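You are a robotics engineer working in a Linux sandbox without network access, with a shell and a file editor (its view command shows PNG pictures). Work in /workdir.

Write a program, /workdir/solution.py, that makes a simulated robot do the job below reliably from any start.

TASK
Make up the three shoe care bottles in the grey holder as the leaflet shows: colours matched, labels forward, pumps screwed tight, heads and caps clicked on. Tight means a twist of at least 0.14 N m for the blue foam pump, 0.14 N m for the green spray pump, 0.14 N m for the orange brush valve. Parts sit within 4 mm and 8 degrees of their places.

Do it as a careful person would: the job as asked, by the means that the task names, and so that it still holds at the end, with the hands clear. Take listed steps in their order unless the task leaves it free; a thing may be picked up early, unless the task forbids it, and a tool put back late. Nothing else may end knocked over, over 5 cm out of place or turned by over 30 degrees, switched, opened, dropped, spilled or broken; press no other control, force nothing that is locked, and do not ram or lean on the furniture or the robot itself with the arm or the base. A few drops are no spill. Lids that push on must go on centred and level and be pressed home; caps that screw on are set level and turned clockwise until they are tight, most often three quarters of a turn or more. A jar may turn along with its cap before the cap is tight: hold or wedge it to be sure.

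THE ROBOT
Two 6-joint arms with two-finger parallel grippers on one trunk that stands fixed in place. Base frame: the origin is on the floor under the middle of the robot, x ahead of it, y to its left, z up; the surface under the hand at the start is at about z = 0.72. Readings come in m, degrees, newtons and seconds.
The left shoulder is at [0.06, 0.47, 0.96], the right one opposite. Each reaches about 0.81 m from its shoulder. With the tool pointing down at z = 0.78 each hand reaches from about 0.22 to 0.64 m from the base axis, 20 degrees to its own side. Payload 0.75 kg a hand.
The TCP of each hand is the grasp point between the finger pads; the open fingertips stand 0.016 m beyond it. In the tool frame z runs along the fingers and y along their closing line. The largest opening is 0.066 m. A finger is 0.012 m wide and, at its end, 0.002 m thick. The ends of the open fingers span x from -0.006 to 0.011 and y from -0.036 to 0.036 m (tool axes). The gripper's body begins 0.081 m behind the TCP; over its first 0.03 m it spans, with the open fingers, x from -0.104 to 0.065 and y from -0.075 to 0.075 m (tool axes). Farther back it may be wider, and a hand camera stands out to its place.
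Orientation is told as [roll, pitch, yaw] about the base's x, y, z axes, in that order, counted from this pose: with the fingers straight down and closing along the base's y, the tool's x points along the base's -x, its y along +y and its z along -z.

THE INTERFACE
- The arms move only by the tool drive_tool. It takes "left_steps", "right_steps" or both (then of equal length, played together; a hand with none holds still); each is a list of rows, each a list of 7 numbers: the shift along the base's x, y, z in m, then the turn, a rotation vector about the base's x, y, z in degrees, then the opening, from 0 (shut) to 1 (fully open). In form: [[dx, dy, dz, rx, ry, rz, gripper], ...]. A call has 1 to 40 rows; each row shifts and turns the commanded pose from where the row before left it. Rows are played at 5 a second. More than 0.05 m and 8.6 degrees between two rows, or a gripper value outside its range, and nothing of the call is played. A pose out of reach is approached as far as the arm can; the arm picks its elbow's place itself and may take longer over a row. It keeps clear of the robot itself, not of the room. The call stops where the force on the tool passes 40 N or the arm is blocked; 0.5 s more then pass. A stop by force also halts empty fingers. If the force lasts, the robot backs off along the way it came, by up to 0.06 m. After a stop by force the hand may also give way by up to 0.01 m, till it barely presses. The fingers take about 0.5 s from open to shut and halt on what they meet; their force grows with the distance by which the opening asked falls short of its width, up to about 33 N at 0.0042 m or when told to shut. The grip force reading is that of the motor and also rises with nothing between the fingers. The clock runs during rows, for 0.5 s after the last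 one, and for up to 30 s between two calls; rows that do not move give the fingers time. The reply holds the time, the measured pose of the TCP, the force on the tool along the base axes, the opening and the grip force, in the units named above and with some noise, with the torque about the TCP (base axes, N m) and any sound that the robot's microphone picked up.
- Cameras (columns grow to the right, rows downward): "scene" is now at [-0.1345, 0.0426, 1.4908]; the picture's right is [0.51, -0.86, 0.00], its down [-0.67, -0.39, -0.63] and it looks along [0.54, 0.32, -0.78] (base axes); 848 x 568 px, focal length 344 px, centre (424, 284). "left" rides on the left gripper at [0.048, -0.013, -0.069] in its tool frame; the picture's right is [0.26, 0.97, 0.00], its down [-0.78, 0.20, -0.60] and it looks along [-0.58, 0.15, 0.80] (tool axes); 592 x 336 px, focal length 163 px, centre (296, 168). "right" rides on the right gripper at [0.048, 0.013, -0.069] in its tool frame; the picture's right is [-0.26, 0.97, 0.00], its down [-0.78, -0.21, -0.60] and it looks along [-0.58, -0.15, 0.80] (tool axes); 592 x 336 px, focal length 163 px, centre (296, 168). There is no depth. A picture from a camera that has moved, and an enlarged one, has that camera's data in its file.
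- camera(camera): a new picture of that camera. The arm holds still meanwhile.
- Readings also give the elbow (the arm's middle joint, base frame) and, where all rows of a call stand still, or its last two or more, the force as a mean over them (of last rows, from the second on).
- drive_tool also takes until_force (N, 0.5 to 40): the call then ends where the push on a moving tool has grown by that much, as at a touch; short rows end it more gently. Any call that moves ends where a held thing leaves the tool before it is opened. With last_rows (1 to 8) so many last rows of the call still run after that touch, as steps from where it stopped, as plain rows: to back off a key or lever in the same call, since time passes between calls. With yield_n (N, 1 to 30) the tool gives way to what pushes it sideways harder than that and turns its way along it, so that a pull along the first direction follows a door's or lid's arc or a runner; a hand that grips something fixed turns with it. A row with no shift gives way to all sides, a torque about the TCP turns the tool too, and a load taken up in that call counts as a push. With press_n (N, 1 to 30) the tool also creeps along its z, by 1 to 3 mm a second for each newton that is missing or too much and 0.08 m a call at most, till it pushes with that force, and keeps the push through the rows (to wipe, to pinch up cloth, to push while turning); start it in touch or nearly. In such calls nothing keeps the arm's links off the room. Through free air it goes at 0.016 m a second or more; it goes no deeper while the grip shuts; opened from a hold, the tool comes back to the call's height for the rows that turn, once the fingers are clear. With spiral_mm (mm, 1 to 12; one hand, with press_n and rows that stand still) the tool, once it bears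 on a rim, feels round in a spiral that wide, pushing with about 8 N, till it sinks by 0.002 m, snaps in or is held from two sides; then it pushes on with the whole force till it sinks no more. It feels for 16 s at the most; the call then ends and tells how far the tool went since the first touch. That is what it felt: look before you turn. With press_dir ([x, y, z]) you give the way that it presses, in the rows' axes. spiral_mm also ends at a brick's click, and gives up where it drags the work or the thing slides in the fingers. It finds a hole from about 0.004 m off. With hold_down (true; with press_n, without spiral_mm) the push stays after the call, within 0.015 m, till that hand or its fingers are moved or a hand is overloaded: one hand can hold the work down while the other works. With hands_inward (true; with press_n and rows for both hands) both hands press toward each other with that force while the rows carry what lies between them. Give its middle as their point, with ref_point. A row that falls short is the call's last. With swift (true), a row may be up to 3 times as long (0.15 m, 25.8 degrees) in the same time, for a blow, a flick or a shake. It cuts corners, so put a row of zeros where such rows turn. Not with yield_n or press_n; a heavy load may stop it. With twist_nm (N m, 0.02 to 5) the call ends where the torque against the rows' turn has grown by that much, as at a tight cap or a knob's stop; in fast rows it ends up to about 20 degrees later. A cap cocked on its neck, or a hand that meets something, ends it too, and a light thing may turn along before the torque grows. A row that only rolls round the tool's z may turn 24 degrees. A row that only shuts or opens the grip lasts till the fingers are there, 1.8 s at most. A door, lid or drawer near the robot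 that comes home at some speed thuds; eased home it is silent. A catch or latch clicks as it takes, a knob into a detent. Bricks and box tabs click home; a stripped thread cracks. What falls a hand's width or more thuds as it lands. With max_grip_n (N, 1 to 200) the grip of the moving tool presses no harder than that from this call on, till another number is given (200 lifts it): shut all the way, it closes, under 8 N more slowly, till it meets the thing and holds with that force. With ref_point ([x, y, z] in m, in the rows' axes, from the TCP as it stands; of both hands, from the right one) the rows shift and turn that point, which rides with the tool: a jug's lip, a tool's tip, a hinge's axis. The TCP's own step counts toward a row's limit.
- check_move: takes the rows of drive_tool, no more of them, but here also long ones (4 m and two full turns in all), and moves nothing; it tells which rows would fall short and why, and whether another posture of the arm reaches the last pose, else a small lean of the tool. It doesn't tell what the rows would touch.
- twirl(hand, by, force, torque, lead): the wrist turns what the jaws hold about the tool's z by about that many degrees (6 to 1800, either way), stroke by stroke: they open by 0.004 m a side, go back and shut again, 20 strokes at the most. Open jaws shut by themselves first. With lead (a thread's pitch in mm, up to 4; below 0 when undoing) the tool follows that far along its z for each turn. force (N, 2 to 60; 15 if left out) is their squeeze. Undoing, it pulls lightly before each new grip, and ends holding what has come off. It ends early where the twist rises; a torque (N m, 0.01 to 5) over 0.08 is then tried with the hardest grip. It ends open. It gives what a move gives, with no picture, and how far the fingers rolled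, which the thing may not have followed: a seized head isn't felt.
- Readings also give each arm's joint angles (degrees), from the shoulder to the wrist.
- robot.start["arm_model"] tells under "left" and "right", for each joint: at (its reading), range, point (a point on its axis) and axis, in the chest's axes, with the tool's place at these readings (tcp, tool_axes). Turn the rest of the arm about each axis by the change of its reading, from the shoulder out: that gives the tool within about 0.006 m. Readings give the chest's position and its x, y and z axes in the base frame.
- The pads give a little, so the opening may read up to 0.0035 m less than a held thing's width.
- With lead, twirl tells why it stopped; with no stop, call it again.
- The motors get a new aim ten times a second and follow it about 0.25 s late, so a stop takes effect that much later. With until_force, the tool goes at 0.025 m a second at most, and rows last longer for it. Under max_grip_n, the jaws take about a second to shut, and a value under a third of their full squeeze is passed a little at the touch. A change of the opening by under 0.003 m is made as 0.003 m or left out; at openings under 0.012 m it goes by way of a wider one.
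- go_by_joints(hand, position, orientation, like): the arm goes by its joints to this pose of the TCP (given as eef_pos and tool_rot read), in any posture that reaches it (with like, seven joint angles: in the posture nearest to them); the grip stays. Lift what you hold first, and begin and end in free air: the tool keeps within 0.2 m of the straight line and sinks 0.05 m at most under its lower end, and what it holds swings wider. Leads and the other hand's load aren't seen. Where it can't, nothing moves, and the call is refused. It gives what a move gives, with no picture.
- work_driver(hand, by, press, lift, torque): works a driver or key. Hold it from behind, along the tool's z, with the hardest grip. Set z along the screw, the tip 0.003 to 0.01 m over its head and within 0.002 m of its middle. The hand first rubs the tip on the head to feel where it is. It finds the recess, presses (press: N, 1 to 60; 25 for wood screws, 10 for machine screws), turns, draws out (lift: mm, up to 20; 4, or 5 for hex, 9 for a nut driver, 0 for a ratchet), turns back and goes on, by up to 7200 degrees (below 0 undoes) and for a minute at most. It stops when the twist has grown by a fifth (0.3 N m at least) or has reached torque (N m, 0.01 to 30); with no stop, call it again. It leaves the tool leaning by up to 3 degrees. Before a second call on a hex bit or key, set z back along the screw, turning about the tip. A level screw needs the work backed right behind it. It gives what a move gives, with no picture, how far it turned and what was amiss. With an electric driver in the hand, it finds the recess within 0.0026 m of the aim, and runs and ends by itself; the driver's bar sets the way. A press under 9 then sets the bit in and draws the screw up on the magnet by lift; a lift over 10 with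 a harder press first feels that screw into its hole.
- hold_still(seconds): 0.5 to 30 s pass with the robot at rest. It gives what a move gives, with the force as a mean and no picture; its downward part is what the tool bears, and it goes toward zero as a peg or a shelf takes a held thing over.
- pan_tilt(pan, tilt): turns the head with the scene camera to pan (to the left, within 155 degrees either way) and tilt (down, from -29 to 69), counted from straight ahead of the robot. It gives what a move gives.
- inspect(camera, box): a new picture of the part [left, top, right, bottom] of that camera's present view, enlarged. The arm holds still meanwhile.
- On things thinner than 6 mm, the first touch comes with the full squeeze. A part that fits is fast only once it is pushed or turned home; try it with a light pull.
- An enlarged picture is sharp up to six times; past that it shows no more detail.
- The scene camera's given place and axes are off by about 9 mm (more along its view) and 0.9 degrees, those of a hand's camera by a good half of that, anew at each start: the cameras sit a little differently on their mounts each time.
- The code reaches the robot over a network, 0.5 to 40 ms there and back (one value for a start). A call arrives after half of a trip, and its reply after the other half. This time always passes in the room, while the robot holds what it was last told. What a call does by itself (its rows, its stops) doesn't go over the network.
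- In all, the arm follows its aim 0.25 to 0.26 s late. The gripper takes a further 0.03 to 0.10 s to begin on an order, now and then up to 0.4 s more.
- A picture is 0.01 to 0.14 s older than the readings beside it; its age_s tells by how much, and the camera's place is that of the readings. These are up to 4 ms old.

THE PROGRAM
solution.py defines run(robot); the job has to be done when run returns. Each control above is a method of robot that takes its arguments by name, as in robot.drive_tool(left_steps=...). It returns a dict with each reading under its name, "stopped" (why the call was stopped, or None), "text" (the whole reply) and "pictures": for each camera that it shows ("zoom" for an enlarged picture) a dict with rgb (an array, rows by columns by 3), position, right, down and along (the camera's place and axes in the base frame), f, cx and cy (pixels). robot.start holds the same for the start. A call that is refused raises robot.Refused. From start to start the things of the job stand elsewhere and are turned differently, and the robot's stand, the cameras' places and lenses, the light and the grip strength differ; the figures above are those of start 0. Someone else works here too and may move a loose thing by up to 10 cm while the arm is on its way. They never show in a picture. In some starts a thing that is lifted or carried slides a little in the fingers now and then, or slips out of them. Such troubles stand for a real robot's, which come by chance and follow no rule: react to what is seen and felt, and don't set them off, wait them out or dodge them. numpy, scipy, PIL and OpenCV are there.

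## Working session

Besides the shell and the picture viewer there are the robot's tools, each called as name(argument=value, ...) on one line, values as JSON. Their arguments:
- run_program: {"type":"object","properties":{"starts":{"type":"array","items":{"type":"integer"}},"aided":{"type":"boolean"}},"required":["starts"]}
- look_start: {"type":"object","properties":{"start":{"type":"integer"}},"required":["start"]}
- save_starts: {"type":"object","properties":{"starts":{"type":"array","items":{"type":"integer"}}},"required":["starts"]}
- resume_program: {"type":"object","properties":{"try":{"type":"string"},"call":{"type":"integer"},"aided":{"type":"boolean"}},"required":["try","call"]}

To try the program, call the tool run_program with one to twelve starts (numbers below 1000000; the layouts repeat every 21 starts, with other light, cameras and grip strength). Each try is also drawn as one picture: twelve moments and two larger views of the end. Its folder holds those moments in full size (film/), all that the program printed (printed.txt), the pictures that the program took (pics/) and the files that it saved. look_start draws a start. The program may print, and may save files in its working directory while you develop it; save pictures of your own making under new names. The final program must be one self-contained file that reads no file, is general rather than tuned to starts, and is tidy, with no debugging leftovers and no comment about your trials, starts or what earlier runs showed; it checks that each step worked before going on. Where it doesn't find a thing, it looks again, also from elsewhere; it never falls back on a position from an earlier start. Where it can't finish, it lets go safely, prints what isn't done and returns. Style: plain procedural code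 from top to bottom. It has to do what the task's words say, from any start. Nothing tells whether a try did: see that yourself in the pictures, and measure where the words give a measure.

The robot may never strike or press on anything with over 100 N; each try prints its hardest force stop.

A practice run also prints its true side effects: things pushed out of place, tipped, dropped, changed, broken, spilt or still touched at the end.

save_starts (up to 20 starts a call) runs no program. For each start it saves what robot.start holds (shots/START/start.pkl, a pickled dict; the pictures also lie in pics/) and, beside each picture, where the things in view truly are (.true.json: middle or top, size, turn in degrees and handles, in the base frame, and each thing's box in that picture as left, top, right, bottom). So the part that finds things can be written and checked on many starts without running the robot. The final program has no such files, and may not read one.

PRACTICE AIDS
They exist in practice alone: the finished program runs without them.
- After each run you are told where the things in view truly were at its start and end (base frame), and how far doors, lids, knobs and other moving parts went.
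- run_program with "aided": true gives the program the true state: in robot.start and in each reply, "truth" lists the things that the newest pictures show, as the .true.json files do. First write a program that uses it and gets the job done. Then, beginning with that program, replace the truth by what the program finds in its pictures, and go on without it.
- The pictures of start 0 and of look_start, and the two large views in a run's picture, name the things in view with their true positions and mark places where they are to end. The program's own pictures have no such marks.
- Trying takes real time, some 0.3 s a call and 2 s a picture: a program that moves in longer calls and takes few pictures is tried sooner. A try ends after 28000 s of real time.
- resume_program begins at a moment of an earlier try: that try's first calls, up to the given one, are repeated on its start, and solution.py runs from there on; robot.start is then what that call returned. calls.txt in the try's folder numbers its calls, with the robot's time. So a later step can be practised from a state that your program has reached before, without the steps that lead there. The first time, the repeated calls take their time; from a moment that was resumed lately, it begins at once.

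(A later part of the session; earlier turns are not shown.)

View /workdir/runs/002_start1/pics/000_scene.png

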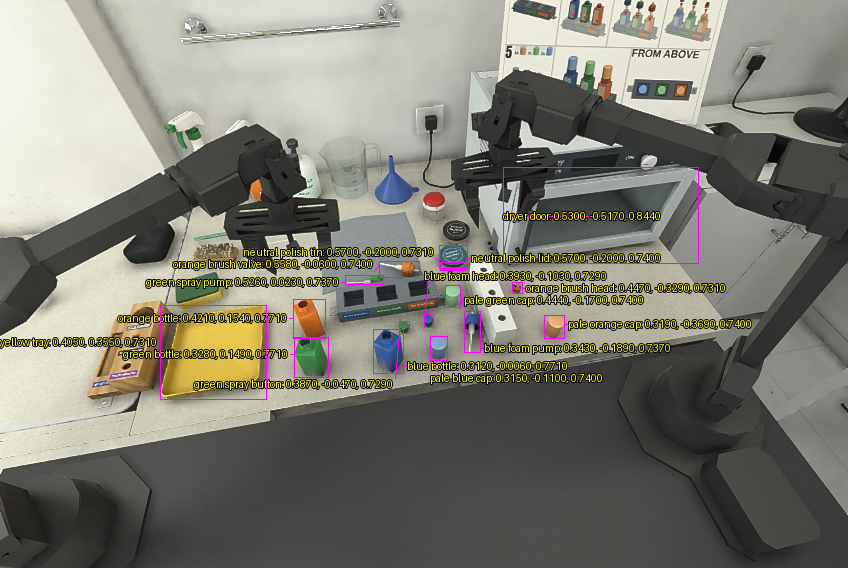

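```bash
cd /workdir; mkdir -p v; cat > summ.py <<'E'
import json,pickle,numpy as np
for s in range(20):
    d=pickle.load(open(f'shots/{s}/start.pkl','rb'))
    T={}
    for c in ['scene','left','right']:
        for t in json.load(open(f'shots/{s}/pics/000_{c}.true.json'))['things']: T[t['name']]=t
    print('==',s,d['head pan, tilt'],d['left_eef_pos'],d['right_eef_pos'],d['pictures']['scene']['position'],d['pictures']['scene']['f'],d['pictures']['left']['f'],d['chest position'])
    for n,t in T.items():
        print('   %-20s'%n,t['centre'],t.get('yaw'),t.get('tilt'),t.get('foot_top_z'))
E
python3 summ.py
```

```text
== 0 [30.4, 51.0] [0.3374, 0.4274, 1.0435] [0.2833, 0.0382, 0.9392] [-0.1345  0.0426  1.4908] 343.6 162.8 [0.0001, 0.0001, 0.9599]
   blue bottle          [0.395, 0.286, 0.771] -48.0 0 [0.72, 0.822]
   green bottle         [0.41, 0.47, 0.771] 89.0 0 [0.72, 0.822]
   orange bottle        [0.316, 0.395, 0.771] 174.0 0 [0.72, 0.822]
   blue foam pump       [0.45, 0.334, 0.776] 164.0 87 [0.751, 0.801]
   blue foam head       [0.511, 0.002, 0.729] 158.0 0 [0.72, 0.738]
   pale blue cap        [0.412, -0.103, 0.74] -171.0 0 [0.72, 0.76]
   green spray pump     [0.412, -0.007, 0.737] -43.0 90 [0.72, 0.755]
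   green spray button   [0.304, 0.278, 0.729] 141.0 0 [0.72, 0.738]
   pale green cap       [0.338, 0.188, 0.74] 95.0 0 [0.72, 0.76]
   orange brush valve   [0.398, 0.182, 0.737] 57.0 90 [0.72, 0.755]
   orange brush head    [0.349, 0.102, 0.731] -7.0 0 [0.72, 0.742]
   pale orange cap      [0.437, 0.123, 0.74] -10.0 0 [0.72, 0.76]
   neutral polish lid   [0.57, 0.1, 0.74] -80.0 0 [0.735, 0.745]
   neutral polish tin   [0.57, 0.1, 0.731] -80.0 0 [0.72, 0.741]
   dryer door           [0.53, -0.217, 0.844] None None None
   yellow tray          [0.405, 0.655, 0.731] -90.0 0 [0.72, 0.742]
== 1 [-10.4, 51.1] [0.3347, 0.1124, 1.0268] [0.359, -0.2143, 1.0498] [-0.1245 -0.0152  1.4907] 405.4 162.8 [0.0001, -0.0001, 0.9599]
   blue bottle          [0.312, -0.006, 0.771] 137.0 0 [0.72, 0.822]
   green bottle         [0.328, 0.149, 0.771] 166.0 0 [0.72, 0.822]
   orange bottle        [0.421, 0.154, 0.771] 18.0 0 [0.72, 0.822]
   blue foam pump       [0.343, -0.189, 0.737] 162.0 90 [0.72, 0.755]
   blue foam head       [0.393, -0.103, 0.729] 95.0 0 [0.72, 0.738]
   pale blue cap        [0.315, -0.11, 0.74] -72.0 0 [0.72, 0.76]
   green spray pump     [0.526, 0.023, 0.737] 167.0 88 [0.712, 0.761]
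   green spray button   [0.387, -0.047, 0.729] 37.0 0 [0.72, 0.738]
   pale green cap       [0.444, -0.17, 0.74] 66.0 0 [0.72, 0.76]
   orange brush valve   [0.558, -0.06, 0.74] -24.0 89 [0.719, 0.761]
   orange brush head    [0.447, -0.329, 0.731] -60.0 0 [0.72, 0.742]
   pale orange cap      [0.319, -0.369, 0.74] 140.0 0 [0.72, 0.76]
   neutral polish lid   [0.57, -0.2, 0.74] -80.0 0 [0.735, 0.745]
   neutral polish tin   [0.57, -0.2, 0.731] -80.0 0 [0.72, 0.741]
   yellow tray          [0.405, 0.355, 0.731] -90.0 0 [0.72, 0.742]
   dryer door           [0.53, -0.517, 0.844] None None None
== 2 [-5.9, 59.9] [0.3839, 0.2786, 1.0725] [0.2863, -0.0145, 0.9408] [-0.1342 -0.0075  1.4786] 368.6 162.8 [0.0001, 0.0, 0.96]
   blue bottle          [0.371, 0.339, 0.771] 120.0 0 [0.72, 0.822]
   green bottle         [0.356, 0.223, 0.771] 26.0 0 [0.72, 0.822]
   orange bottle        [0.387, 0.117, 0.771] -85.0 0 [0.72, 0.822]
   blue foam pump       [0.483, 0.145, 0.757] 145.0 120 [0.712, 0.802]
   blue foam head       [0.348, 0.04, 0.729] -60.0 0 [0.72, 0.738]
   pale blue cap        [0.302, -0.196, 0.74] 20.0 0 [0.72, 0.76]
   green spray pump     [0.412, -0.157, 0.737] -45.0 90 [0.72, 0.755]
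   green spray button   [0.494, -0.175, 0.729] -126.0 0 [0.72, 0.738]
   pale green cap       [0.279, 0.233, 0.74] -115.0 0 [0.72, 0.76]
   orange brush valve   [0.411, 0.224, 0.736] -25.0 86 [0.708, 0.764]
   orange brush head    [0.297, 0.03, 0.731] -147.0 0 [0.72, 0.742]
   pale orange cap      [0.325, 0.092, 0.74] -12.0 0 [0.72, 0.76]
   neutral polish lid   [0.57, -0.05, 0.74] -80.0 0 [0.735, 0.745]
   neutral polish tin   [0.57, -0.05, 0.731] -80.0 0 [0.72, 0.741]
   yellow tray          [0.405, 0.505, 0.731] -90.0 0 [0.72, 0.742]
   black polish lid     [0.66, -0.08, 0.74] -110.0 0 [0.735, 0.745]
== 3 [-21.0, 60.0] [0.3463, 0.0669, 0.993] [0.3464, -0.2336, 1.0234] [-0.1388 -0.0261  1.4784] 331.7 162.8 [-0.0001, 0.0001, 0.96]
   blue bottle          [0.329, 0.093, 0.771] -70.0 0 [0.72, 0.822]
   green bottle         [0.489, 0.201, 0.771] -158.0 0 [0.72, 0.822]
   orange bottle        [0.392, 0.176, 0.771] -50.0 0 [0.72, 0.822]
   blue foam pump       [0.371, -0.154, 0.737] 84.0 90 [0.72, 0.755]
   blue foam head       [0.338, -0.049, 0.729] 111.0 0 [0.72, 0.738]
   pale blue cap        [0.459, 0.084, 0.74] 28.0 0 [0.72, 0.76]
   green spray pump     [0.431, -0.09, 0.737] -30.0 90 [0.72, 0.755]
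   green spray button   [0.329, -0.313, 0.729] -88.0 0 [0.72, 0.738]
   pale green cap       [0.442, -0.153, 0.74] -62.0 0 [0.72, 0.76]
   orange brush valve   [0.535, -0.162, 0.737] 161.0 90 [0.72, 0.755]
   orange brush head    [0.39, 0.07, 0.731] 157.0 0 [0.72, 0.742]
   pale orange cap      [0.392, -0.009, 0.74] 8.0 0 [0.72, 0.76]
   neutral polish lid   [0.62, -0.2, 0.74] -80.0 0 [0.735, 0.745]
   yellow tray          [0.455, 0.355, 0.731] -90.0 0 [0.72, 0.742]
   neutral polish tin   [0.62, -0.2, 0.731] -80.0 0 [0.72, 0.741]
   dryer door           [0.58, -0.517, 0.844] None None None
== 4 [-7.6, 46.3] [0.338, 0.1016, 1.0074] [0.3506, -0.2267, 1.0104] [-0.1187 -0.0117  1.4979] 437.0 162.8 [0.0002, -0.0001, 0.96]
   blue bottle          [0.448, 0.22, 0.771] 143.0 0 [0.72, 0.822]
   green bottle         [0.555, 0.22, 0.771] -1.0 0 [0.72, 0.822]
   orange bottle        [0.361, 0.241, 0.771] 84.0 0 [0.72, 0.822]
   blue foam pump       [0.585, -0.237, 0.737] 176.0 90 [0.72, 0.755]
   blue foam head       [0.38, -0.276, 0.729] -176.0 0 [0.72, 0.738]
   pale blue cap        [0.358, 0.078, 0.74] -42.0 0 [0.72, 0.76]
   green spray pump     [0.343, -0.111, 0.736] 107.0 86 [0.715, 0.757]
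   green spray button   [0.411, -0.014, 0.729] -59.0 0 [0.72, 0.738]
   pale green cap       [0.406, -0.323, 0.74] 82.0 0 [0.72, 0.76]
   orange brush valve   [0.521, -0.131, 0.737] 27.0 90 [0.72, 0.755]
   orange brush head    [0.409, 0.149, 0.731] -69.0 0 [0.72, 0.742]
   pale orange cap      [0.338, 0.005, 0.74] -131.0 0 [0.72, 0.76]
   dryer door           [0.58, -0.467, 0.844] None None None
   neutral polish lid   [0.62, -0.15, 0.74] -80.0 0 [0.735, 0.745]
   dryer dial           [0.576, -0.55, 0.988] None None None
   neutral polish tin   [0.62, -0.15, 0.731] -80.0 0 [0.72, 0.741]
== 5 [-7.1, 62.7] [0.4383, 0.3374, 1.0372] [0.3442, -0.0743, 1.0188] [-0.1382 -0.0086  1.4751] 341.7 162.8 [0.0001, -0.0001, 0.9599]
   blue bottle          [0.519, 0.31, 0.771] 132.0 0 [0.72, 0.822]
   green bottle         [0.406, 0.243, 0.771] -1.0 0 [0.72, 0.822]
   orange bottle        [0.391, 0.123, 0.771] 131.0 0 [0.72, 0.822]
   blue foam pump       [0.616, 0.084, 0.741] 64.0 90 [0.723, 0.758]
   blue foam head       [0.321, 0.115, 0.729] 162.0 0 [0.72, 0.738]
   pale blue cap        [0.324, 0.261, 0.74] -85.0 0 [0.72, 0.76]
   green spray pump     [0.355, 0.006, 0.737] -115.0 90 [0.72, 0.755]
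   green spray button   [0.427, 0.021, 0.729] -84.0 0 [0.72, 0.738]
   pale green cap       [0.35, -0.08, 0.74] 58.0 0 [0.72, 0.76]
   orange brush valve   [0.359, -0.104, 0.736] 93.0 87 [0.708, 0.763]
   orange brush head    [0.516, 0.244, 0.731] 124.0 0 [0.72, 0.742]
   pale orange cap      [0.532, -0.088, 0.74] 168.0 0 [0.72, 0.76]
   yellow tray          [0.455, 0.455, 0.731] -90.0 0 [0.72, 0.742]
   neutral polish lid   [0.62, -0.1, 0.74] -80.0 0 [0.735, 0.745]
   spare plastic tub    [0.71, 0.34, 0.751] -87.0 0 [0.72, 0.782]
   sponge               [0.63, 0.52, 0.736] None None None
== 6 [17.3, 51.1] [0.3723, 0.1894, 0.97] [0.3416, -0.0844, 0.9658] [-0.1267  0.0249  1.4908] 332.0 162.8 [0.0001, 0.0001, 0.9602]
   blue bottle          [0.524, 0.24, 0.771] 107.0 0 [0.72, 0.822]
   green bottle         [0.411, 0.032, 0.771] 135.0 0 [0.72, 0.822]
   orange bottle        [0.415, 0.186, 0.771] -112.0 0 [0.72, 0.822]
   blue foam pump       [0.415, -0.151, 0.737] -18.0 90 [0.72, 0.755]
   blue foam head       [0.572, -0.256, 0.729] 30.0 0 [0.72, 0.738]
   pale blue cap        [0.426, -0.044, 0.74] 28.0 0 [0.72, 0.76]
   green spray pump     [0.573, -0.06, 0.737] -176.0 89 [0.713, 0.761]
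   green spray button   [0.51, -0.129, 0.729] -82.0 0 [0.72, 0.738]
   pale green cap       [0.509, -0.273, 0.74] 48.0 0 [0.72, 0.76]
   orange brush valve   [0.602, 0.068, 0.74] -6.0 89 [0.718, 0.762]
   orange brush head    [0.449, -0.296, 0.731] 139.0 0 [0.72, 0.742]
   pale orange cap      [0.357, -0.04, 0.74] -96.0 0 [0.72, 0.76]
   yellow tray          [0.455, 0.405, 0.731] -90.0 0 [0.72, 0.742]
   neutral polish lid   [0.62, -0.15, 0.74] -80.0 0 [0.735, 0.745]
   neutral polish tin   [0.62, -0.15, 0.731] -80.0 0 [0.72, 0.741]
   spare plastic tub    [0.71, 0.29, 0.751] -87.0 0 [0.72, 0.782]
== 7 [-0.8, 63.7] [0.4502, 0.2479, 0.9689] [0.334, -0.1142, 0.9915] [-1.3910e-01 -9.0000e-04  1.4739e+00] 388.9 162.8 [-0.0001, 0.0001, 0.9599]
   blue bottle          [0.397, 0.179, 0.771] 150.0 0 [0.72, 0.822]
   green bottle         [0.362, 0.311, 0.771] -89.0 0 [0.72, 0.822]
   orange bottle        [0.326, 0.096, 0.771] -48.0 0 [0.72, 0.822]
   blue foam pump       [0.52, 0.071, 0.737] 175.0 90 [0.713, 0.762]
   blue foam head       [0.366, -0.084, 0.729] -126.0 0 [0.72, 0.738]
   pale blue cap        [0.305, 0.196, 0.74] 51.0 0 [0.72, 0.76]
   green spray pump     [0.33, -0.238, 0.737] 88.0 90 [0.72, 0.755]
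   green spray button   [0.276, -0.06, 0.729] -174.0 0 [0.72, 0.738]
   pale green cap       [0.397, -0.239, 0.74] -20.0 0 [0.72, 0.76]
   orange brush valve   [0.411, 0.098, 0.737] 7.0 90 [0.718, 0.757]
   orange brush head    [0.518, -0.185, 0.731] -134.0 0 [0.72, 0.742]
   pale orange cap      [0.353, -0.02, 0.74] 125.0 0 [0.72, 0.76]
   yellow tray          [0.405, 0.455, 0.731] -90.0 0 [0.72, 0.742]
   spare plastic tub    [0.66, 0.34, 0.751] -87.0 0 [0.72, 0.782]
   neutral polish lid   [0.57, -0.1, 0.74] -80.0 0 [0.735, 0.745]
   neutral polish tin   [0.57, -0.1, 0.731] -80.0 0 [0.72, 0.741]
== 8 [-5.4, 58.4] [0.3596, 0.213, 1.0617] [0.2823, -0.0572, 1.0214] [-0.1321 -0.007   1.4806] 434.7 162.8 [0.0, -0.0001, 0.9599]
   blue bottle          [0.346, 0.223, 0.771] 89.0 0 [0.72, 0.822]
   green bottle         [0.373, 0.285, 0.771] 4.0 0 [0.72, 0.822]
   orange bottle        [0.457, 0.357, 0.771] -32.0 0 [0.72, 0.822]
   blue foam pump       [0.321, -0.014, 0.737] -175.0 90 [0.72, 0.755]
   blue foam head       [0.345, 0.152, 0.729] -24.0 0 [0.72, 0.738]
   pale blue cap        [0.355, 0.079, 0.74] -103.0 0 [0.72, 0.76]
   green spray pump     [0.267, -0.092, 0.737] -94.0 90 [0.72, 0.755]
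   green spray button   [0.408, 0.215, 0.729] -118.0 0 [0.72, 0.738]
   pale green cap       [0.396, -0.191, 0.74] -74.0 0 [0.72, 0.76]
   orange brush valve   [0.519, 0.131, 0.737] 173.0 90 [0.713, 0.762]
   orange brush head    [0.457, -0.161, 0.731] 138.0 0 [0.72, 0.742]
   pale orange cap      [0.257, 0.058, 0.74] 153.0 0 [0.72, 0.76]
   neutral polish lid   [0.57, -0.05, 0.74] -80.0 0 [0.735, 0.745]
   neutral polish tin   [0.57, -0.05, 0.731] -80.0 0 [0.72, 0.741]
   dryer door           [0.53, -0.367, 0.844] None None None
   yellow tray          [0.405, 0.505, 0.731] -90.0 0 [0.72, 0.742]
== 9 [-2.3, 52.1] [0.3389, 0.0995, 1.0192] [0.3602, -0.2654, 0.9811] [-0.1242 -0.0033  1.4892] 366.4 162.8 [0.0, -0.0, 0.96]
   blue bottle          [0.366, 0.198, 0.771] 150.0 0 [0.72, 0.822]
   green bottle         [0.482, 0.202, 0.771] -14.0 0 [0.72, 0.822]
   orange bottle        [0.295, 0.154, 0.771] 22.0 0 [0.72, 0.822]
   blue foam pump       [0.325, -0.129, 0.736] 101.0 87 [0.711, 0.761]
   blue foam head       [0.493, -0.191, 0.729] -123.0 0 [0.72, 0.738]
   pale blue cap        [0.394, 0.11, 0.74] 44.0 0 [0.72, 0.76]
   green spray pump     [0.395, -0.314, 0.737] -35.0 90 [0.72, 0.755]
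   green spray button   [0.414, -0.175, 0.729] -32.0 0 [0.72, 0.738]
   pale green cap       [0.338, -0.335, 0.74] 18.0 0 [0.72, 0.76]
   orange brush valve   [0.343, -0.197, 0.736] -56.0 87 [0.711, 0.761]
   orange brush head    [0.425, 0.176, 0.731] -179.0 0 [0.72, 0.742]
   pale orange cap      [0.337, -0.05, 0.74] -109.0 0 [0.72, 0.76]
   neutral polish lid   [0.57, -0.2, 0.74] -80.0 0 [0.735, 0.745]
   dryer door           [0.53, -0.517, 0.844] None None None
   neutral polish tin   [0.57, -0.2, 0.731] -80.0 0 [0.72, 0.741]
   black polish lid     [0.66, -0.23, 0.74] -110.0 0 [0.735, 0.745]
== 10 [-5.5, 56.6] [0.3441, 0.078, 1.0238] [0.3221, -0.1461, 1.0565] [-0.1299 -0.0073  1.483 ] 440.5 162.8 [0.0, 0.0, 0.96]
   blue bottle          [0.447, 0.095, 0.771] 176.0 0 [0.72, 0.822]
   green bottle         [0.561, 0.245, 0.771] -113.0 0 [0.72, 0.822]
   orange bottle        [0.454, 0.243, 0.771] -155.0 0 [0.72, 0.822]
   blue foam pump       [0.548, -0.151, 0.737] 175.0 90 [0.72, 0.755]
   blue foam head       [0.574, -0.24, 0.729] -103.0 0 [0.72, 0.738]
   pale blue cap        [0.632, -0.253, 0.74] -34.0 0 [0.72, 0.76]
   green spray pump     [0.427, -0.236, 0.737] 9.0 90 [0.72, 0.755]
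   green spray button   [0.391, 0.187, 0.729] -115.0 0 [0.72, 0.738]
   pale green cap       [0.404, -0.107, 0.74] 154.0 0 [0.72, 0.76]
   orange brush valve   [0.395, 0.018, 0.737] -176.0 90 [0.72, 0.755]
   orange brush head    [0.399, 0.137, 0.731] -91.0 0 [0.72, 0.742]
   pale orange cap      [0.491, -0.022, 0.74] -155.0 0 [0.72, 0.76]
== 11 [2.9, 52.6] [0.3395, 0.0974, 0.986] [0.3424, -0.2398, 1.0325] [-0.1248  0.0042  1.4885] 354.2 162.8 [-0.0, -0.0002, 0.9599]
   blue bottle          [0.415, 0.106, 0.771] -146.0 0 [0.72, 0.822]
   green bottle         [0.469, 0.193, 0.771] 78.0 0 [0.72, 0.822]
   orange bottle        [0.398, 0.235, 0.771] 20.0 0 [0.72, 0.822]
   blue foam pump       [0.419, -0.283, 0.737] -177.0 90 [0.72, 0.755]
   blue foam head       [0.387, -0.121, 0.729] -64.0 0 [0.72, 0.738]
   pale blue cap        [0.343, 0.076, 0.74] -18.0 0 [0.72, 0.76]
   green spray pump     [0.618, -0.068, 0.736] -44.0 87 [0.711, 0.761]
   green spray button   [0.564, -0.329, 0.729] 58.0 0 [0.72, 0.738]
   pale green cap       [0.33, -0.019, 0.74] -113.0 0 [0.72, 0.76]
   orange brush valve   [0.393, -0.128, 0.744] 53.0 104 [0.708, 0.78]
   orange brush head    [0.346, 0.142, 0.731] -145.0 0 [0.72, 0.742]
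   pale orange cap      [0.43, -0.046, 0.74] -89.0 0 [0.72, 0.76]
   dryer door           [0.58, -0.467, 0.844] None None None
   dryer dial           [0.576, -0.55, 0.988] None None None
   neutral polish lid   [0.618, -0.151, 0.74] -79.0 0 [0.735, 0.745]
   neutral polish tin   [0.618, -0.151, 0.731] -79.0 0 [0.72, 0.741]
== 12 [-17.6, 42.4] [0.392, 0.1406, 0.9739] [0.3827, -0.1658, 0.9835] [-0.1186 -0.0279  1.5042] 356.6 162.8 [0.0, 0.0002, 0.9599]
   blue bottle          [0.455, -0.052, 0.771] 168.0 0 [0.72, 0.822]
   green bottle         [0.538, 0.219, 0.771] 117.0 0 [0.72, 0.822]
   orange bottle        [0.451, 0.178, 0.771] 19.0 0 [0.72, 0.822]
   blue foam pump       [0.568, 0.113, 0.734] -160.0 78 [0.701, 0.766]
   blue foam head       [0.375, -0.005, 0.729] 120.0 0 [0.72, 0.738]
   pale blue cap        [0.361, 0.177, 0.74] 8.0 0 [0.72, 0.76]
   green spray pump     [0.375, 0.059, 0.737] -95.0 90 [0.72, 0.755]
   green spray button   [0.399, -0.103, 0.729] -93.0 0 [0.72, 0.738]
   pale green cap       [0.537, -0.278, 0.74] -45.0 0 [0.72, 0.76]
   orange brush valve   [0.337, -0.134, 0.737] -43.0 90 [0.72, 0.755]
   orange brush head    [0.505, -0.134, 0.731] 174.0 0 [0.72, 0.742]
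   pale orange cap      [0.449, 0.089, 0.74] -56.0 0 [0.72, 0.76]
   neutral polish lid   [0.62, -0.15, 0.74] -80.0 0 [0.735, 0.745]
   neutral polish tin   [0.62, -0.15, 0.731] -80.0 0 [0.72, 0.741]
   yellow tray          [0.455, 0.405, 0.731] -90.0 0 [0.72, 0.742]
   dryer door           [0.58, -0.467, 0.844] None None None
== 13 [-21.5, 61.3] [0.3536, 0.005, 1.008] [0.4309, -0.3198, 0.9655] [-0.1407 -0.0262  1.4768] 393.7 162.8 [-0.0001, -0.0002, 0.9599]
   blue bottle          [0.306, -0.041, 0.771] -123.0 0 [0.72, 0.822]
   green bottle         [0.491, 0.185, 0.771] 169.0 0 [0.72, 0.822]
   orange bottle        [0.381, 0.101, 0.771] -120.0 0 [0.72, 0.822]
   blue foam pump       [0.329, 0.075, 0.736] 4.0 86 [0.708, 0.764]
   blue foam head       [0.387, -0.166, 0.729] -90.0 0 [0.72, 0.738]
   pale blue cap        [0.372, 0.027, 0.74] 91.0 0 [0.72, 0.76]
   green spray pump     [0.337, -0.316, 0.737] 141.0 90 [0.72, 0.755]
   green spray button   [0.473, -0.304, 0.729] 34.0 0 [0.72, 0.738]
   pale green cap       [0.297, 0.043, 0.74] 55.0 0 [0.72, 0.76]
   orange brush valve   [0.332, -0.114, 0.737] 174.0 90 [0.72, 0.755]
   orange brush head    [0.393, 0.195, 0.731] -70.0 0 [0.72, 0.742]
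   pale orange cap      [0.295, 0.117, 0.74] -176.0 0 [0.72, 0.76]
   dryer door           [0.53, -0.517, 0.844] None None None
   neutral polish lid   [0.57, -0.2, 0.74] -80.0 0 [0.735, 0.745]
   dryer dial           [0.526, -0.6, 0.988] None None None
   neutral polish tin   [0.57, -0.2, 0.731] -80.0 0 [0.72, 0.741]
== 14 [2.7, 57.1] [0.3291, 0.1281, 1.006] [0.326, -0.1352, 1.0465] [-0.1302  0.0036  1.4823] 385.4 162.8 [0.0002, -0.0, 0.96]
   blue bottle          [0.408, 0.221, 0.771] 164.0 0 [0.72, 0.822]
   green bottle         [0.57, 0.233, 0.771] 52.0 0 [0.72, 0.822]
   orange bottle        [0.483, 0.156, 0.771] -50.0 0 [0.72, 0.822]
   blue foam pump       [0.529, -0.154, 0.737] -5.0 90 [0.72, 0.755]
   blue foam head       [0.482, -0.277, 0.729] -180.0 0 [0.72, 0.738]
   pale blue cap        [0.413, 0.146, 0.74] 4.0 0 [0.72, 0.76]
   green spray pump     [0.468, 0.0, 0.741] -155.0 96 [0.715, 0.766]
   green spray button   [0.381, 0.016, 0.729] 81.0 0 [0.72, 0.738]
   pale green cap       [0.55, -0.326, 0.74] -47.0 0 [0.72, 0.76]
   orange brush valve   [0.418, -0.101, 0.736] -93.0 86 [0.715, 0.757]
   orange brush head    [0.45, 0.034, 0.731] 54.0 0 [0.72, 0.742]
   pale orange cap      [0.368, -0.141, 0.74] 66.0 0 [0.72, 0.76]
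   yellow tray          [0.505, 0.405, 0.731] -90.0 0 [0.72, 0.742]
== 15 [8.2, 62.3] [0.3699, 0.1942, 1.0097] [0.3316, -0.122, 1.0438] [-0.1378  0.01    1.4756] 403.7 162.8 [-0.0002, -0.0001, 0.96]
   blue bottle          [0.383, 0.268, 0.771] -173.0 0 [0.72, 0.822]
   green bottle         [0.337, 0.185, 0.771] -148.0 0 [0.72, 0.822]
   orange bottle        [0.462, 0.309, 0.771] -30.0 0 [0.72, 0.822]
   blue foam pump       [0.488, 0.008, 0.765] 85.0 52 [0.715, 0.814]
   blue foam head       [0.479, -0.083, 0.729] -167.0 0 [0.72, 0.738]
   pale blue cap        [0.365, 0.025, 0.74] -179.0 0 [0.72, 0.76]
   green spray pump     [0.385, 0.119, 0.737] 34.0 90 [0.72, 0.755]
   green spray button   [0.289, 0.1, 0.729] 149.0 0 [0.72, 0.738]
   pale green cap       [0.373, -0.064, 0.74] -62.0 0 [0.72, 0.76]
   orange brush valve   [0.4, -0.214, 0.737] -51.0 90 [0.72, 0.755]
   orange brush head    [0.317, 0.312, 0.731] 45.0 0 [0.72, 0.742]
   pale orange cap      [0.533, 0.3, 0.74] -29.0 0 [0.72, 0.76]
   neutral polish lid   [0.57, -0.1, 0.74] -80.0 0 [0.735, 0.745]
   yellow tray          [0.405, 0.455, 0.731] -90.0 0 [0.72, 0.742]
   neutral polish tin   [0.57, -0.1, 0.731] -80.0 0 [0.72, 0.741]
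   dryer door           [0.53, -0.417, 0.844] None None None
== 16 [5.2, 58.2] [0.3652, 0.204, 1.0187] [0.3448, -0.0722, 0.9977] [-0.132   0.0068  1.4808] 402.8 162.8 [0.0, -0.0001, 0.96]
   blue bottle          [0.338, 0.305, 0.771] 91.0 0 [0.72, 0.822]
   green bottle         [0.333, 0.171, 0.771] -90.0 0 [0.72, 0.822]
   orange bottle        [0.499, 0.302, 0.771] -165.0 0 [0.72, 0.822]
   blue foam pump       [0.542, 0.042, 0.742] -102.0 100 [0.715, 0.77]
   blue foam head       [0.284, -0.24, 0.729] -38.0 0 [0.72, 0.738]
   pale blue cap        [0.281, 0.055, 0.74] 143.0 0 [0.72, 0.76]
   green spray pump     [0.36, 0.1, 0.737] -105.0 90 [0.72, 0.755]
   green spray button   [0.345, 0.235, 0.729] -8.0 0 [0.72, 0.738]
   pale green cap       [0.388, -0.266, 0.74] 26.0 0 [0.72, 0.76]
   orange brush valve   [0.52, -0.189, 0.737] 0.0 90 [0.72, 0.755]
   orange brush head    [0.384, -0.066, 0.731] -60.0 0 [0.72, 0.742]
   pale orange cap      [0.37, 0.007, 0.74] -66.0 0 [0.72, 0.76]
   neutral polish lid   [0.57, -0.1, 0.74] -80.0 0 [0.735, 0.745]
   neutral polish tin   [0.57, -0.1, 0.731] -80.0 0 [0.72, 0.741]
   yellow tray          [0.405, 0.455, 0.731] -90.0 0 [0.72, 0.742]
   black polish lid     [0.66, -0.13, 0.74] -110.0 0 [0.735, 0.745]
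== 17 [14.7, 54.0] [0.3455, 0.3477, 1.0721] [0.2875, -0.0077, 1.0634] [-0.129   0.0204  1.4865] 381.7 162.8 [-0.0001, -0.0002, 0.96]
   blue bottle          [0.302, 0.27, 0.771] 90.0 0 [0.72, 0.822]
   green bottle         [0.513, 0.483, 0.771] 29.0 0 [0.72, 0.822]
   orange bottle        [0.37, 0.465, 0.771] -15.0 0 [0.72, 0.822]
   blue foam pump       [0.33, 0.282, 0.736] -168.0 87 [0.711, 0.761]
   blue foam head       [0.365, 0.35, 0.729] -32.0 0 [0.72, 0.738]
   pale blue cap        [0.287, 0.34, 0.74] -96.0 0 [0.72, 0.76]
   green spray pump     [0.451, 0.012, 0.737] 13.0 90 [0.72, 0.755]
   green spray button   [0.381, 0.52, 0.729] -151.0 0 [0.72, 0.738]
   pale green cap       [0.322, 0.207, 0.74] 162.0 0 [0.72, 0.76]
   orange brush valve   [0.569, 0.253, 0.741] 161.0 90 [0.723, 0.758]
   orange brush head    [0.47, -0.049, 0.731] -147.0 0 [0.72, 0.742]
   pale orange cap      [0.382, -0.06, 0.74] 141.0 0 [0.72, 0.76]
   dryer door           [0.53, -0.217, 0.844] None None None
   neutral polish lid   [0.57, 0.1, 0.74] -80.0 0 [0.735, 0.745]
== 18 [-16.6, 57.3] [0.3605, 0.2119, 0.9631] [0.3317, -0.1198, 1.05] [-0.1337 -0.0219  1.482 ] 329.3 162.8 [-0.0002, 0.0, 0.9602]
   blue bottle          [0.334, 0.178, 0.771] 8.0 0 [0.72, 0.822]
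   green bottle         [0.439, 0.276, 0.771] -157.0 0 [0.72, 0.822]
   orange bottle        [0.333, 0.245, 0.771] -73.0 0 [0.72, 0.822]
   blue foam pump       [0.391, -0.231, 0.737] -62.0 90 [0.72, 0.755]
   blue foam head       [0.287, 0.063, 0.729] -22.0 0 [0.72, 0.738]
   pale blue cap        [0.366, 0.008, 0.74] 157.0 0 [0.72, 0.76]
   green spray pump     [0.531, -0.004, 0.741] -8.0 90 [0.723, 0.758]
   green spray button   [0.38, -0.058, 0.729] -88.0 0 [0.72, 0.738]
   pale green cap       [0.465, -0.216, 0.74] -21.0 0 [0.72, 0.76]
   orange brush valve   [0.399, 0.112, 0.736] -14.0 86 [0.715, 0.757]
   orange brush head    [0.391, 0.138, 0.731] 69.0 0 [0.72, 0.742]
   pale orange cap      [0.356, 0.079, 0.74] 52.0 0 [0.72, 0.76]
   yellow tray          [0.405, 0.455, 0.731] -90.0 0 [0.72, 0.742]
   neutral polish lid   [0.57, -0.1, 0.74] -80.0 0 [0.735, 0.745]
   spare plastic tub    [0.66, 0.34, 0.751] -87.0 0 [0.72, 0.782]
   grey cloth           [0.657, 0.108, 0.722] None None None
== 19 [-25.6, 51.3] [0.352, 0.0233, 1.0135] [0.4271, -0.3878, 1.0041] [-0.1315 -0.0362  1.4903] 331.7 162.8 [-0.0002, -0.0001, 0.9599]
   blue bottle          [0.336, 0.157, 0.771] -179.0 0 [0.72, 0.822]
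   green bottle         [0.343, 0.079, 0.771] -82.0 0 [0.72, 0.822]
   orange bottle        [0.319, -0.081, 0.771] -23.0 0 [0.72, 0.822]
   blue foam pump       [0.376, -0.363, 0.737] 125.0 90 [0.72, 0.755]
   blue foam head       [0.38, -0.056, 0.729] 166.0 0 [0.72, 0.738]
   pale blue cap        [0.502, -0.321, 0.74] -134.0 0 [0.72, 0.76]
   green spray pump     [0.4, -0.125, 0.737] 104.0 90 [0.72, 0.755]
   green spray button   [0.524, 0.152, 0.729] 91.0 0 [0.72, 0.738]
   pale green cap       [0.437, -0.331, 0.74] 78.0 0 [0.72, 0.76]
   orange brush valve   [0.476, -0.185, 0.737] 88.0 90 [0.714, 0.761]
   orange brush head    [0.47, 0.202, 0.731] -49.0 0 [0.72, 0.742]
   pale orange cap      [0.365, -0.002, 0.74] 174.0 0 [0.72, 0.76]
   dryer door           [0.53, -0.517, 0.844] None None None
   dryer dial           [0.526, -0.6, 0.988] None None None
   dryer start key      [0.532, -0.688, 0.996] None None None
   care set leaflet     [0.724, -0.524, 1.163] -111.0 0 [1.03, 1.295]
```

```bash
cd /workdir; python3 -c "
from PIL import Image
for k in range(5):
    W=Image.new('RGB',(848*2,568*2))
    for i in range(4):
        W.paste(Image.open(f'shots/{k*4+i}/pics/000_scene.png'),((i%2)*848,(i//2)*568))
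    W.save(f'v/m{k}.png')
"
```

```text
(no output)
```

View /workdir/v/m0.png

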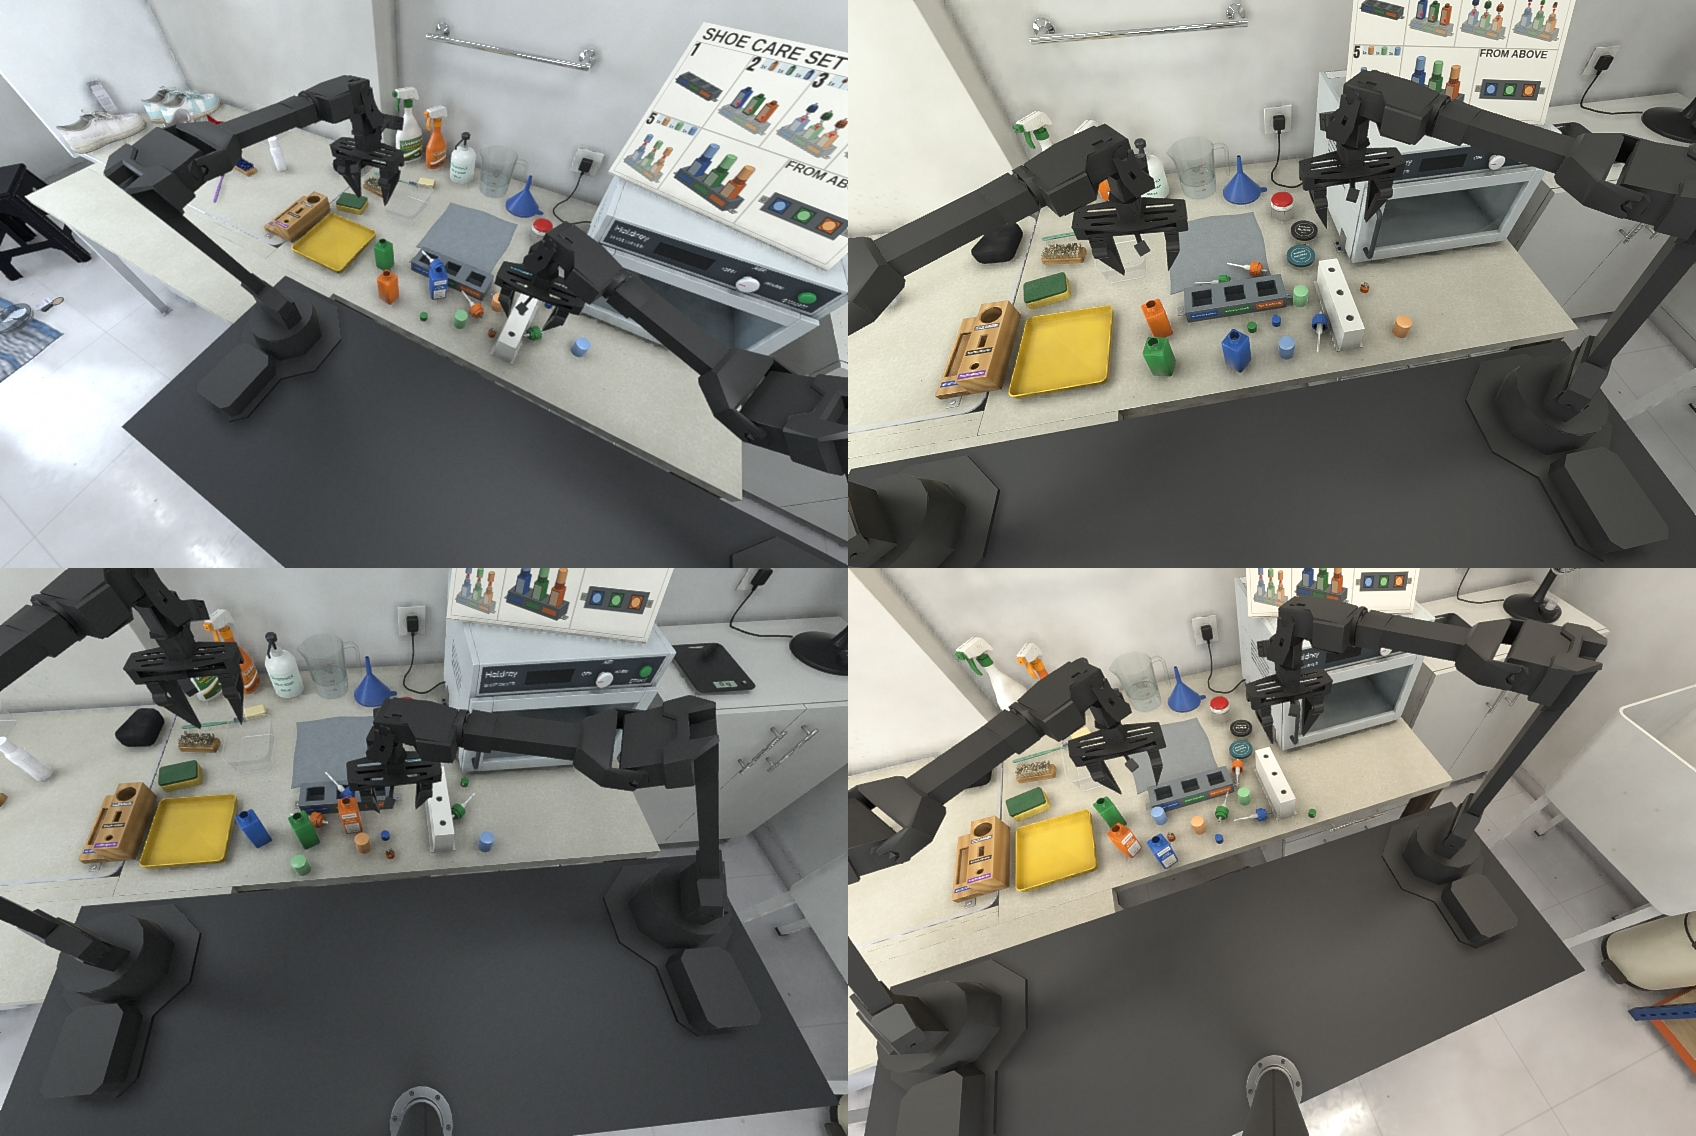

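```bash
cd /workdir; cat > solution.py <<'E'
import numpy as np, json
def proj(p,P):
    d=np.array(P)-p['position']; z=d@p['along']
    return p['cx']+p['f']*(d@p['right'])/z, p['cy']+p['f']*(d@p['down'])/z
def run(robot):
    print(robot.start.keys())
    print(json.dumps(robot.start.get('truth'))[:3000])
    r=robot.drive_tool(left_steps=[[-0.01,0.04,0.005,0,0,0,1]]*8,right_steps=[[-0.015,-0.03,0.005,0,0,0,1]]*8)
    print(r['text']); print(r.keys(), r['pictures'].keys())
    r=robot.pan_tilt(pan=-30,tilt=20)
    print(r['text'], r['pictures'].keys())
    p=robot.camera(camera='scene')['pictures']['scene']
    u,v=proj(p,[0.68,-0.52,1.163])
    r=robot.inspect(camera='scene',box=[int(u-110),int(v-80),int(u+110),int(v+80)])
    z=r['pictures']['zoom']; print({a:(b.shape if a=='rgb' else b) for a,b in z.items()}); print(r['text'])
    for dx in (-1,0):
        for dy in (-1,0):
            r=robot.inspect(camera='scene',box=[int(u+dx*100),int(v+dy*70),int(u+100+dx*100),int(v+70+dy*70)])
    r=robot.pan_tilt(pan=-5,tilt=52)
    p=robot.camera(camera='scene')['pictures']['scene']
    for P in ([0.45,-0.05,0.74],[0.4,0.12,0.74],[0.4,-0.2,0.74]):
        u,v=proj(p,P)
        r=robot.inspect(camera='scene',box=[int(u-70),int(v-47),int(u+70),int(v+47)])
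        z=r['pictures']['zoom']; print({a:(b.shape if a=='rgb' else b) for a,b in z.items()})
    u,v=proj(p,[0.42,-0.05,0.74])
    r=robot.inspect(camera='scene',box=[int(u-170),int(v-100),int(u+170),int(v+100)])
    z=r['pictures']['zoom']; print({a:(b.shape if a=='rgb' else b) for a,b in z.items()})
    r=robot.inspect(camera='left',box=[200,50,400,250])
    z=r['pictures']['zoom']; print({a:(b.shape if a=='rgb' else b) for a,b in z.items()})
    r=robot.inspect(camera='left',box=[0,0,592,336])
    z=r['pictures']['zoom']; print({a:(b.shape if a=='rgb' else b) for a,b in z.items()})
    print(r['text'])
E
```

```text
(no output)
```

run_program(starts=[1], aided=true)

```text
start 1: the program ran to its end; ended at 5 s after 16 calls; force stops 0; side effects: none; picture: runs/003_start1/film.png
truly, at the start (base frame, m): blue bottle middle [0.312, -0.006, 0.771], turned 137.0 degrees; green bottle middle [0.328, 0.149, 0.771], turned 166.0 degrees; orange bottle middle [0.421, 0.154, 0.771], turned 18.0 degrees; blue foam pump middle [0.343, -0.189, 0.737], turned 162.0 degrees; blue foam head middle [0.393, -0.103, 0.729], turned 95.0 degrees; pale blue cap middle [0.315, -0.11, 0.74], turned -72.0 degrees; green spray pump middle [0.526, 0.023, 0.737], turned 167.0 degrees; green spray button middle [0.387, -0.047, 0.729], turned 37.0 degrees; pale green cap middle [0.444, -0.17, 0.74], turned 66.0 degrees; orange brush valve middle [0.558, -0.06, 0.74], turned -24.0 degrees; orange brush head middle [0.447, -0.329, 0.731], turned -60.0 degrees; pale orange cap middle [0.319, -0.369, 0.74], turned 140.0 degrees; neutral polish lid middle [0.57, -0.2, 0.74], turned -80.0 degrees; neutral polish tin middle [0.57, -0.2, 0.731], turned -80.0 degrees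; yellow tray middle [0.405, 0.355, 0.731], turned -90.0 degrees; dryer door middle [0.53, -0.517, 0.844], turned to 0.0 degrees (shut 0.0, open 110.0)
truly, at the end (base frame, m): blue bottle middle [0.312, -0.006, 0.771], turned 137.0 degrees; green bottle middle [0.328, 0.149, 0.771], turned 166.0 degrees; orange bottle middle [0.421, 0.154, 0.771], turned 18.0 degrees; blue foam pump middle [0.343, -0.189, 0.737], turned 162.0 degrees; blue foam head middle [0.393, -0.103, 0.729], turned 95.0 degrees; pale blue cap middle [0.315, -0.11, 0.74], turned -72.0 degrees; green spray pump middle [0.526, 0.023, 0.737], turned 167.0 degrees; green spray button middle [0.387, -0.047, 0.729], turned 37.0 degrees; pale green cap middle [0.444, -0.17, 0.74], turned 66.0 degrees; orange brush valve middle [0.558, -0.06, 0.74], turned -24.0 degrees; orange brush head middle [0.447, -0.329, 0.731], turned -60.0 degrees; pale orange cap middle [0.319, -0.369, 0.74], turned 140.0 degrees; dryer dial middle [0.526, -0.6, 0.988], turned to 0.0 degrees (shut 0.0, open 180.0); yellow tray middle [0.405, 0.355, 0.731], turned -90.0 degrees; dryer start key middle [0.532, -0.688, 0.996], slid to -0.0 (shut 0.0, open 0.004); dryer door middle [0.53, -0.517, 0.844], turned to 0.0 degrees (shut 0.0, open 110.0)
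truly, parts that move: dryer door turns from 0 (shut) to 110 (open) degrees: 0 at the start, 0 to 0 on the way, 0 at the end; dryer dial turns from 0 (shut) to 180 (open) degrees: 0 at the start, 0 to 0 on the way, 0 at the end; dryer start key slides from 0 (shut) to 4 (open) mm: -0 at the start, -0 to -0 on the way, -0 at the end
que: [-0.04, -0.05, 0.05]
left_width: 0.066
left_grasp_force: 0.2
left_joint angles: [11.5, -29.2, 0.0, 114.8, 0.2, 95.1, 11.2]
left_elbow: [-0.0319, 0.489, 1.2509]
right_eef_pos: [0.2383, -0.4517, 1.0941]
right_tool_rot: [-0.1, 0.3, 0.1]
right_ft_force: [0.7, 0.8, 0.8]
right_wrist_torque: [0.01, -0.03, -0.04]
right_width: 0.066
right_grasp_force: 0.1
right_joint angles: [6.0, -33.3, 0.0, 113.7, -0.1, 100.0, 5.9]
right_elbow: [-0.055, -0.4821, 1.2428]
chest position: [0.0001, -0.0001, 0.9599]
chest axes: [[1.0, 0.0, 0.0], [0.0, 1.0, 0.0], [0.0, 0.0, 1.0]]
head pan, tilt: [-30.0, 20.0] dict_keys([])
{'position': array([-0.116 , -0.0526,  1.5433]), 'right': array([-0.4997, -0.8662,  0.    ]), 'down': array([-0.2969,  0.1713, -0.9394]), 'along': array([ 0.8137, -0.4695, -0.3428]), 'f': 1439.0, 'cx': 416.9, 'cy': 227.2, 'age_s': 0.042, 'rgb': (568, 848, 3)}
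3.55 times; it has an f, cx and cy of its own
{'position': array([-0.1243, -0.0072,  1.4894]), 'right': array([-0.0862, -0.9963,  0.    ]), 'down': array([-0.7848,  0.0679, -0.616 ]), 'along': array([ 0.6137, -0.0531, -0.7878]), 'f': 2449.4, 'cx': 442.1, 'cy': 265.9, 'age_s': 0.04, 'rgb': (568, 848, 3)}
{'position': array([-0.1243, -0.0072,  1.4894]), 'right': array([-0.0862, -0.9963,  0.    ]), 'down': array([-0.7848,  0.0679, -0.616 ]), 'along': array([ 0.6137, -0.0531, -0.7878]), 'f': 2449.4, 'cx': 895.3, 'cy': 126.9, 'age_s': 0.026, 'rgb': (568, 848, 3)}
{'position': array([-0.1243, -0.0072,  1.4894]), 'right': array([-0.0862, -0.9963,  0.    ]), 'down': array([-0.7849,  0.0679, -0.6159]), 'along': array([ 0.6137, -0.0531, -0.7878]), 'f': 2449.4, 'cx': 37.3, 'cy': 187.3, 'age_s': 0.056, 'rgb': (568, 848, 3)}
{'position': array([-0.1243, -0.0072,  1.4894]), 'right': array([-0.0862, -0.9963,  0.    ]), 'down': array([-0.7849,  0.0679, -0.6159]), 'along': array([ 0.6136, -0.0531, -0.7878]), 'f': 1011.0, 'cx': 429.0, 'cy': 251.6, 'age_s': 0.043, 'rgb': (568, 848, 3)}
{'position': array([0.2116, 0.4168, 1.1443]), 'right': array([-0.2519,  0.9678,  0.0017]), 'down': array([0.7839, 0.2031, 0.5867]), 'along': array([ 0.5674,  0.1492, -0.8098]), 'f': 273.4, 'cx': 289.3, 'cy': 198.2, 'age_s': 0.04, 'rgb': (336, 592, 3)}
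{'position': array([0.2116, 0.4168, 1.1443]), 'right': array([-0.2519,  0.9678,  0.0017]), 'down': array([0.7839, 0.2031, 0.5867]), 'along': array([ 0.5674,  0.1492, -0.8098]), 'f': 162.8, 'cx': 296.0, 'cy': 168.0, 'age_s': 0.05, 'rgb': (336, 592, 3)}
1.00 times; it has an f, cx and cy of its own
```

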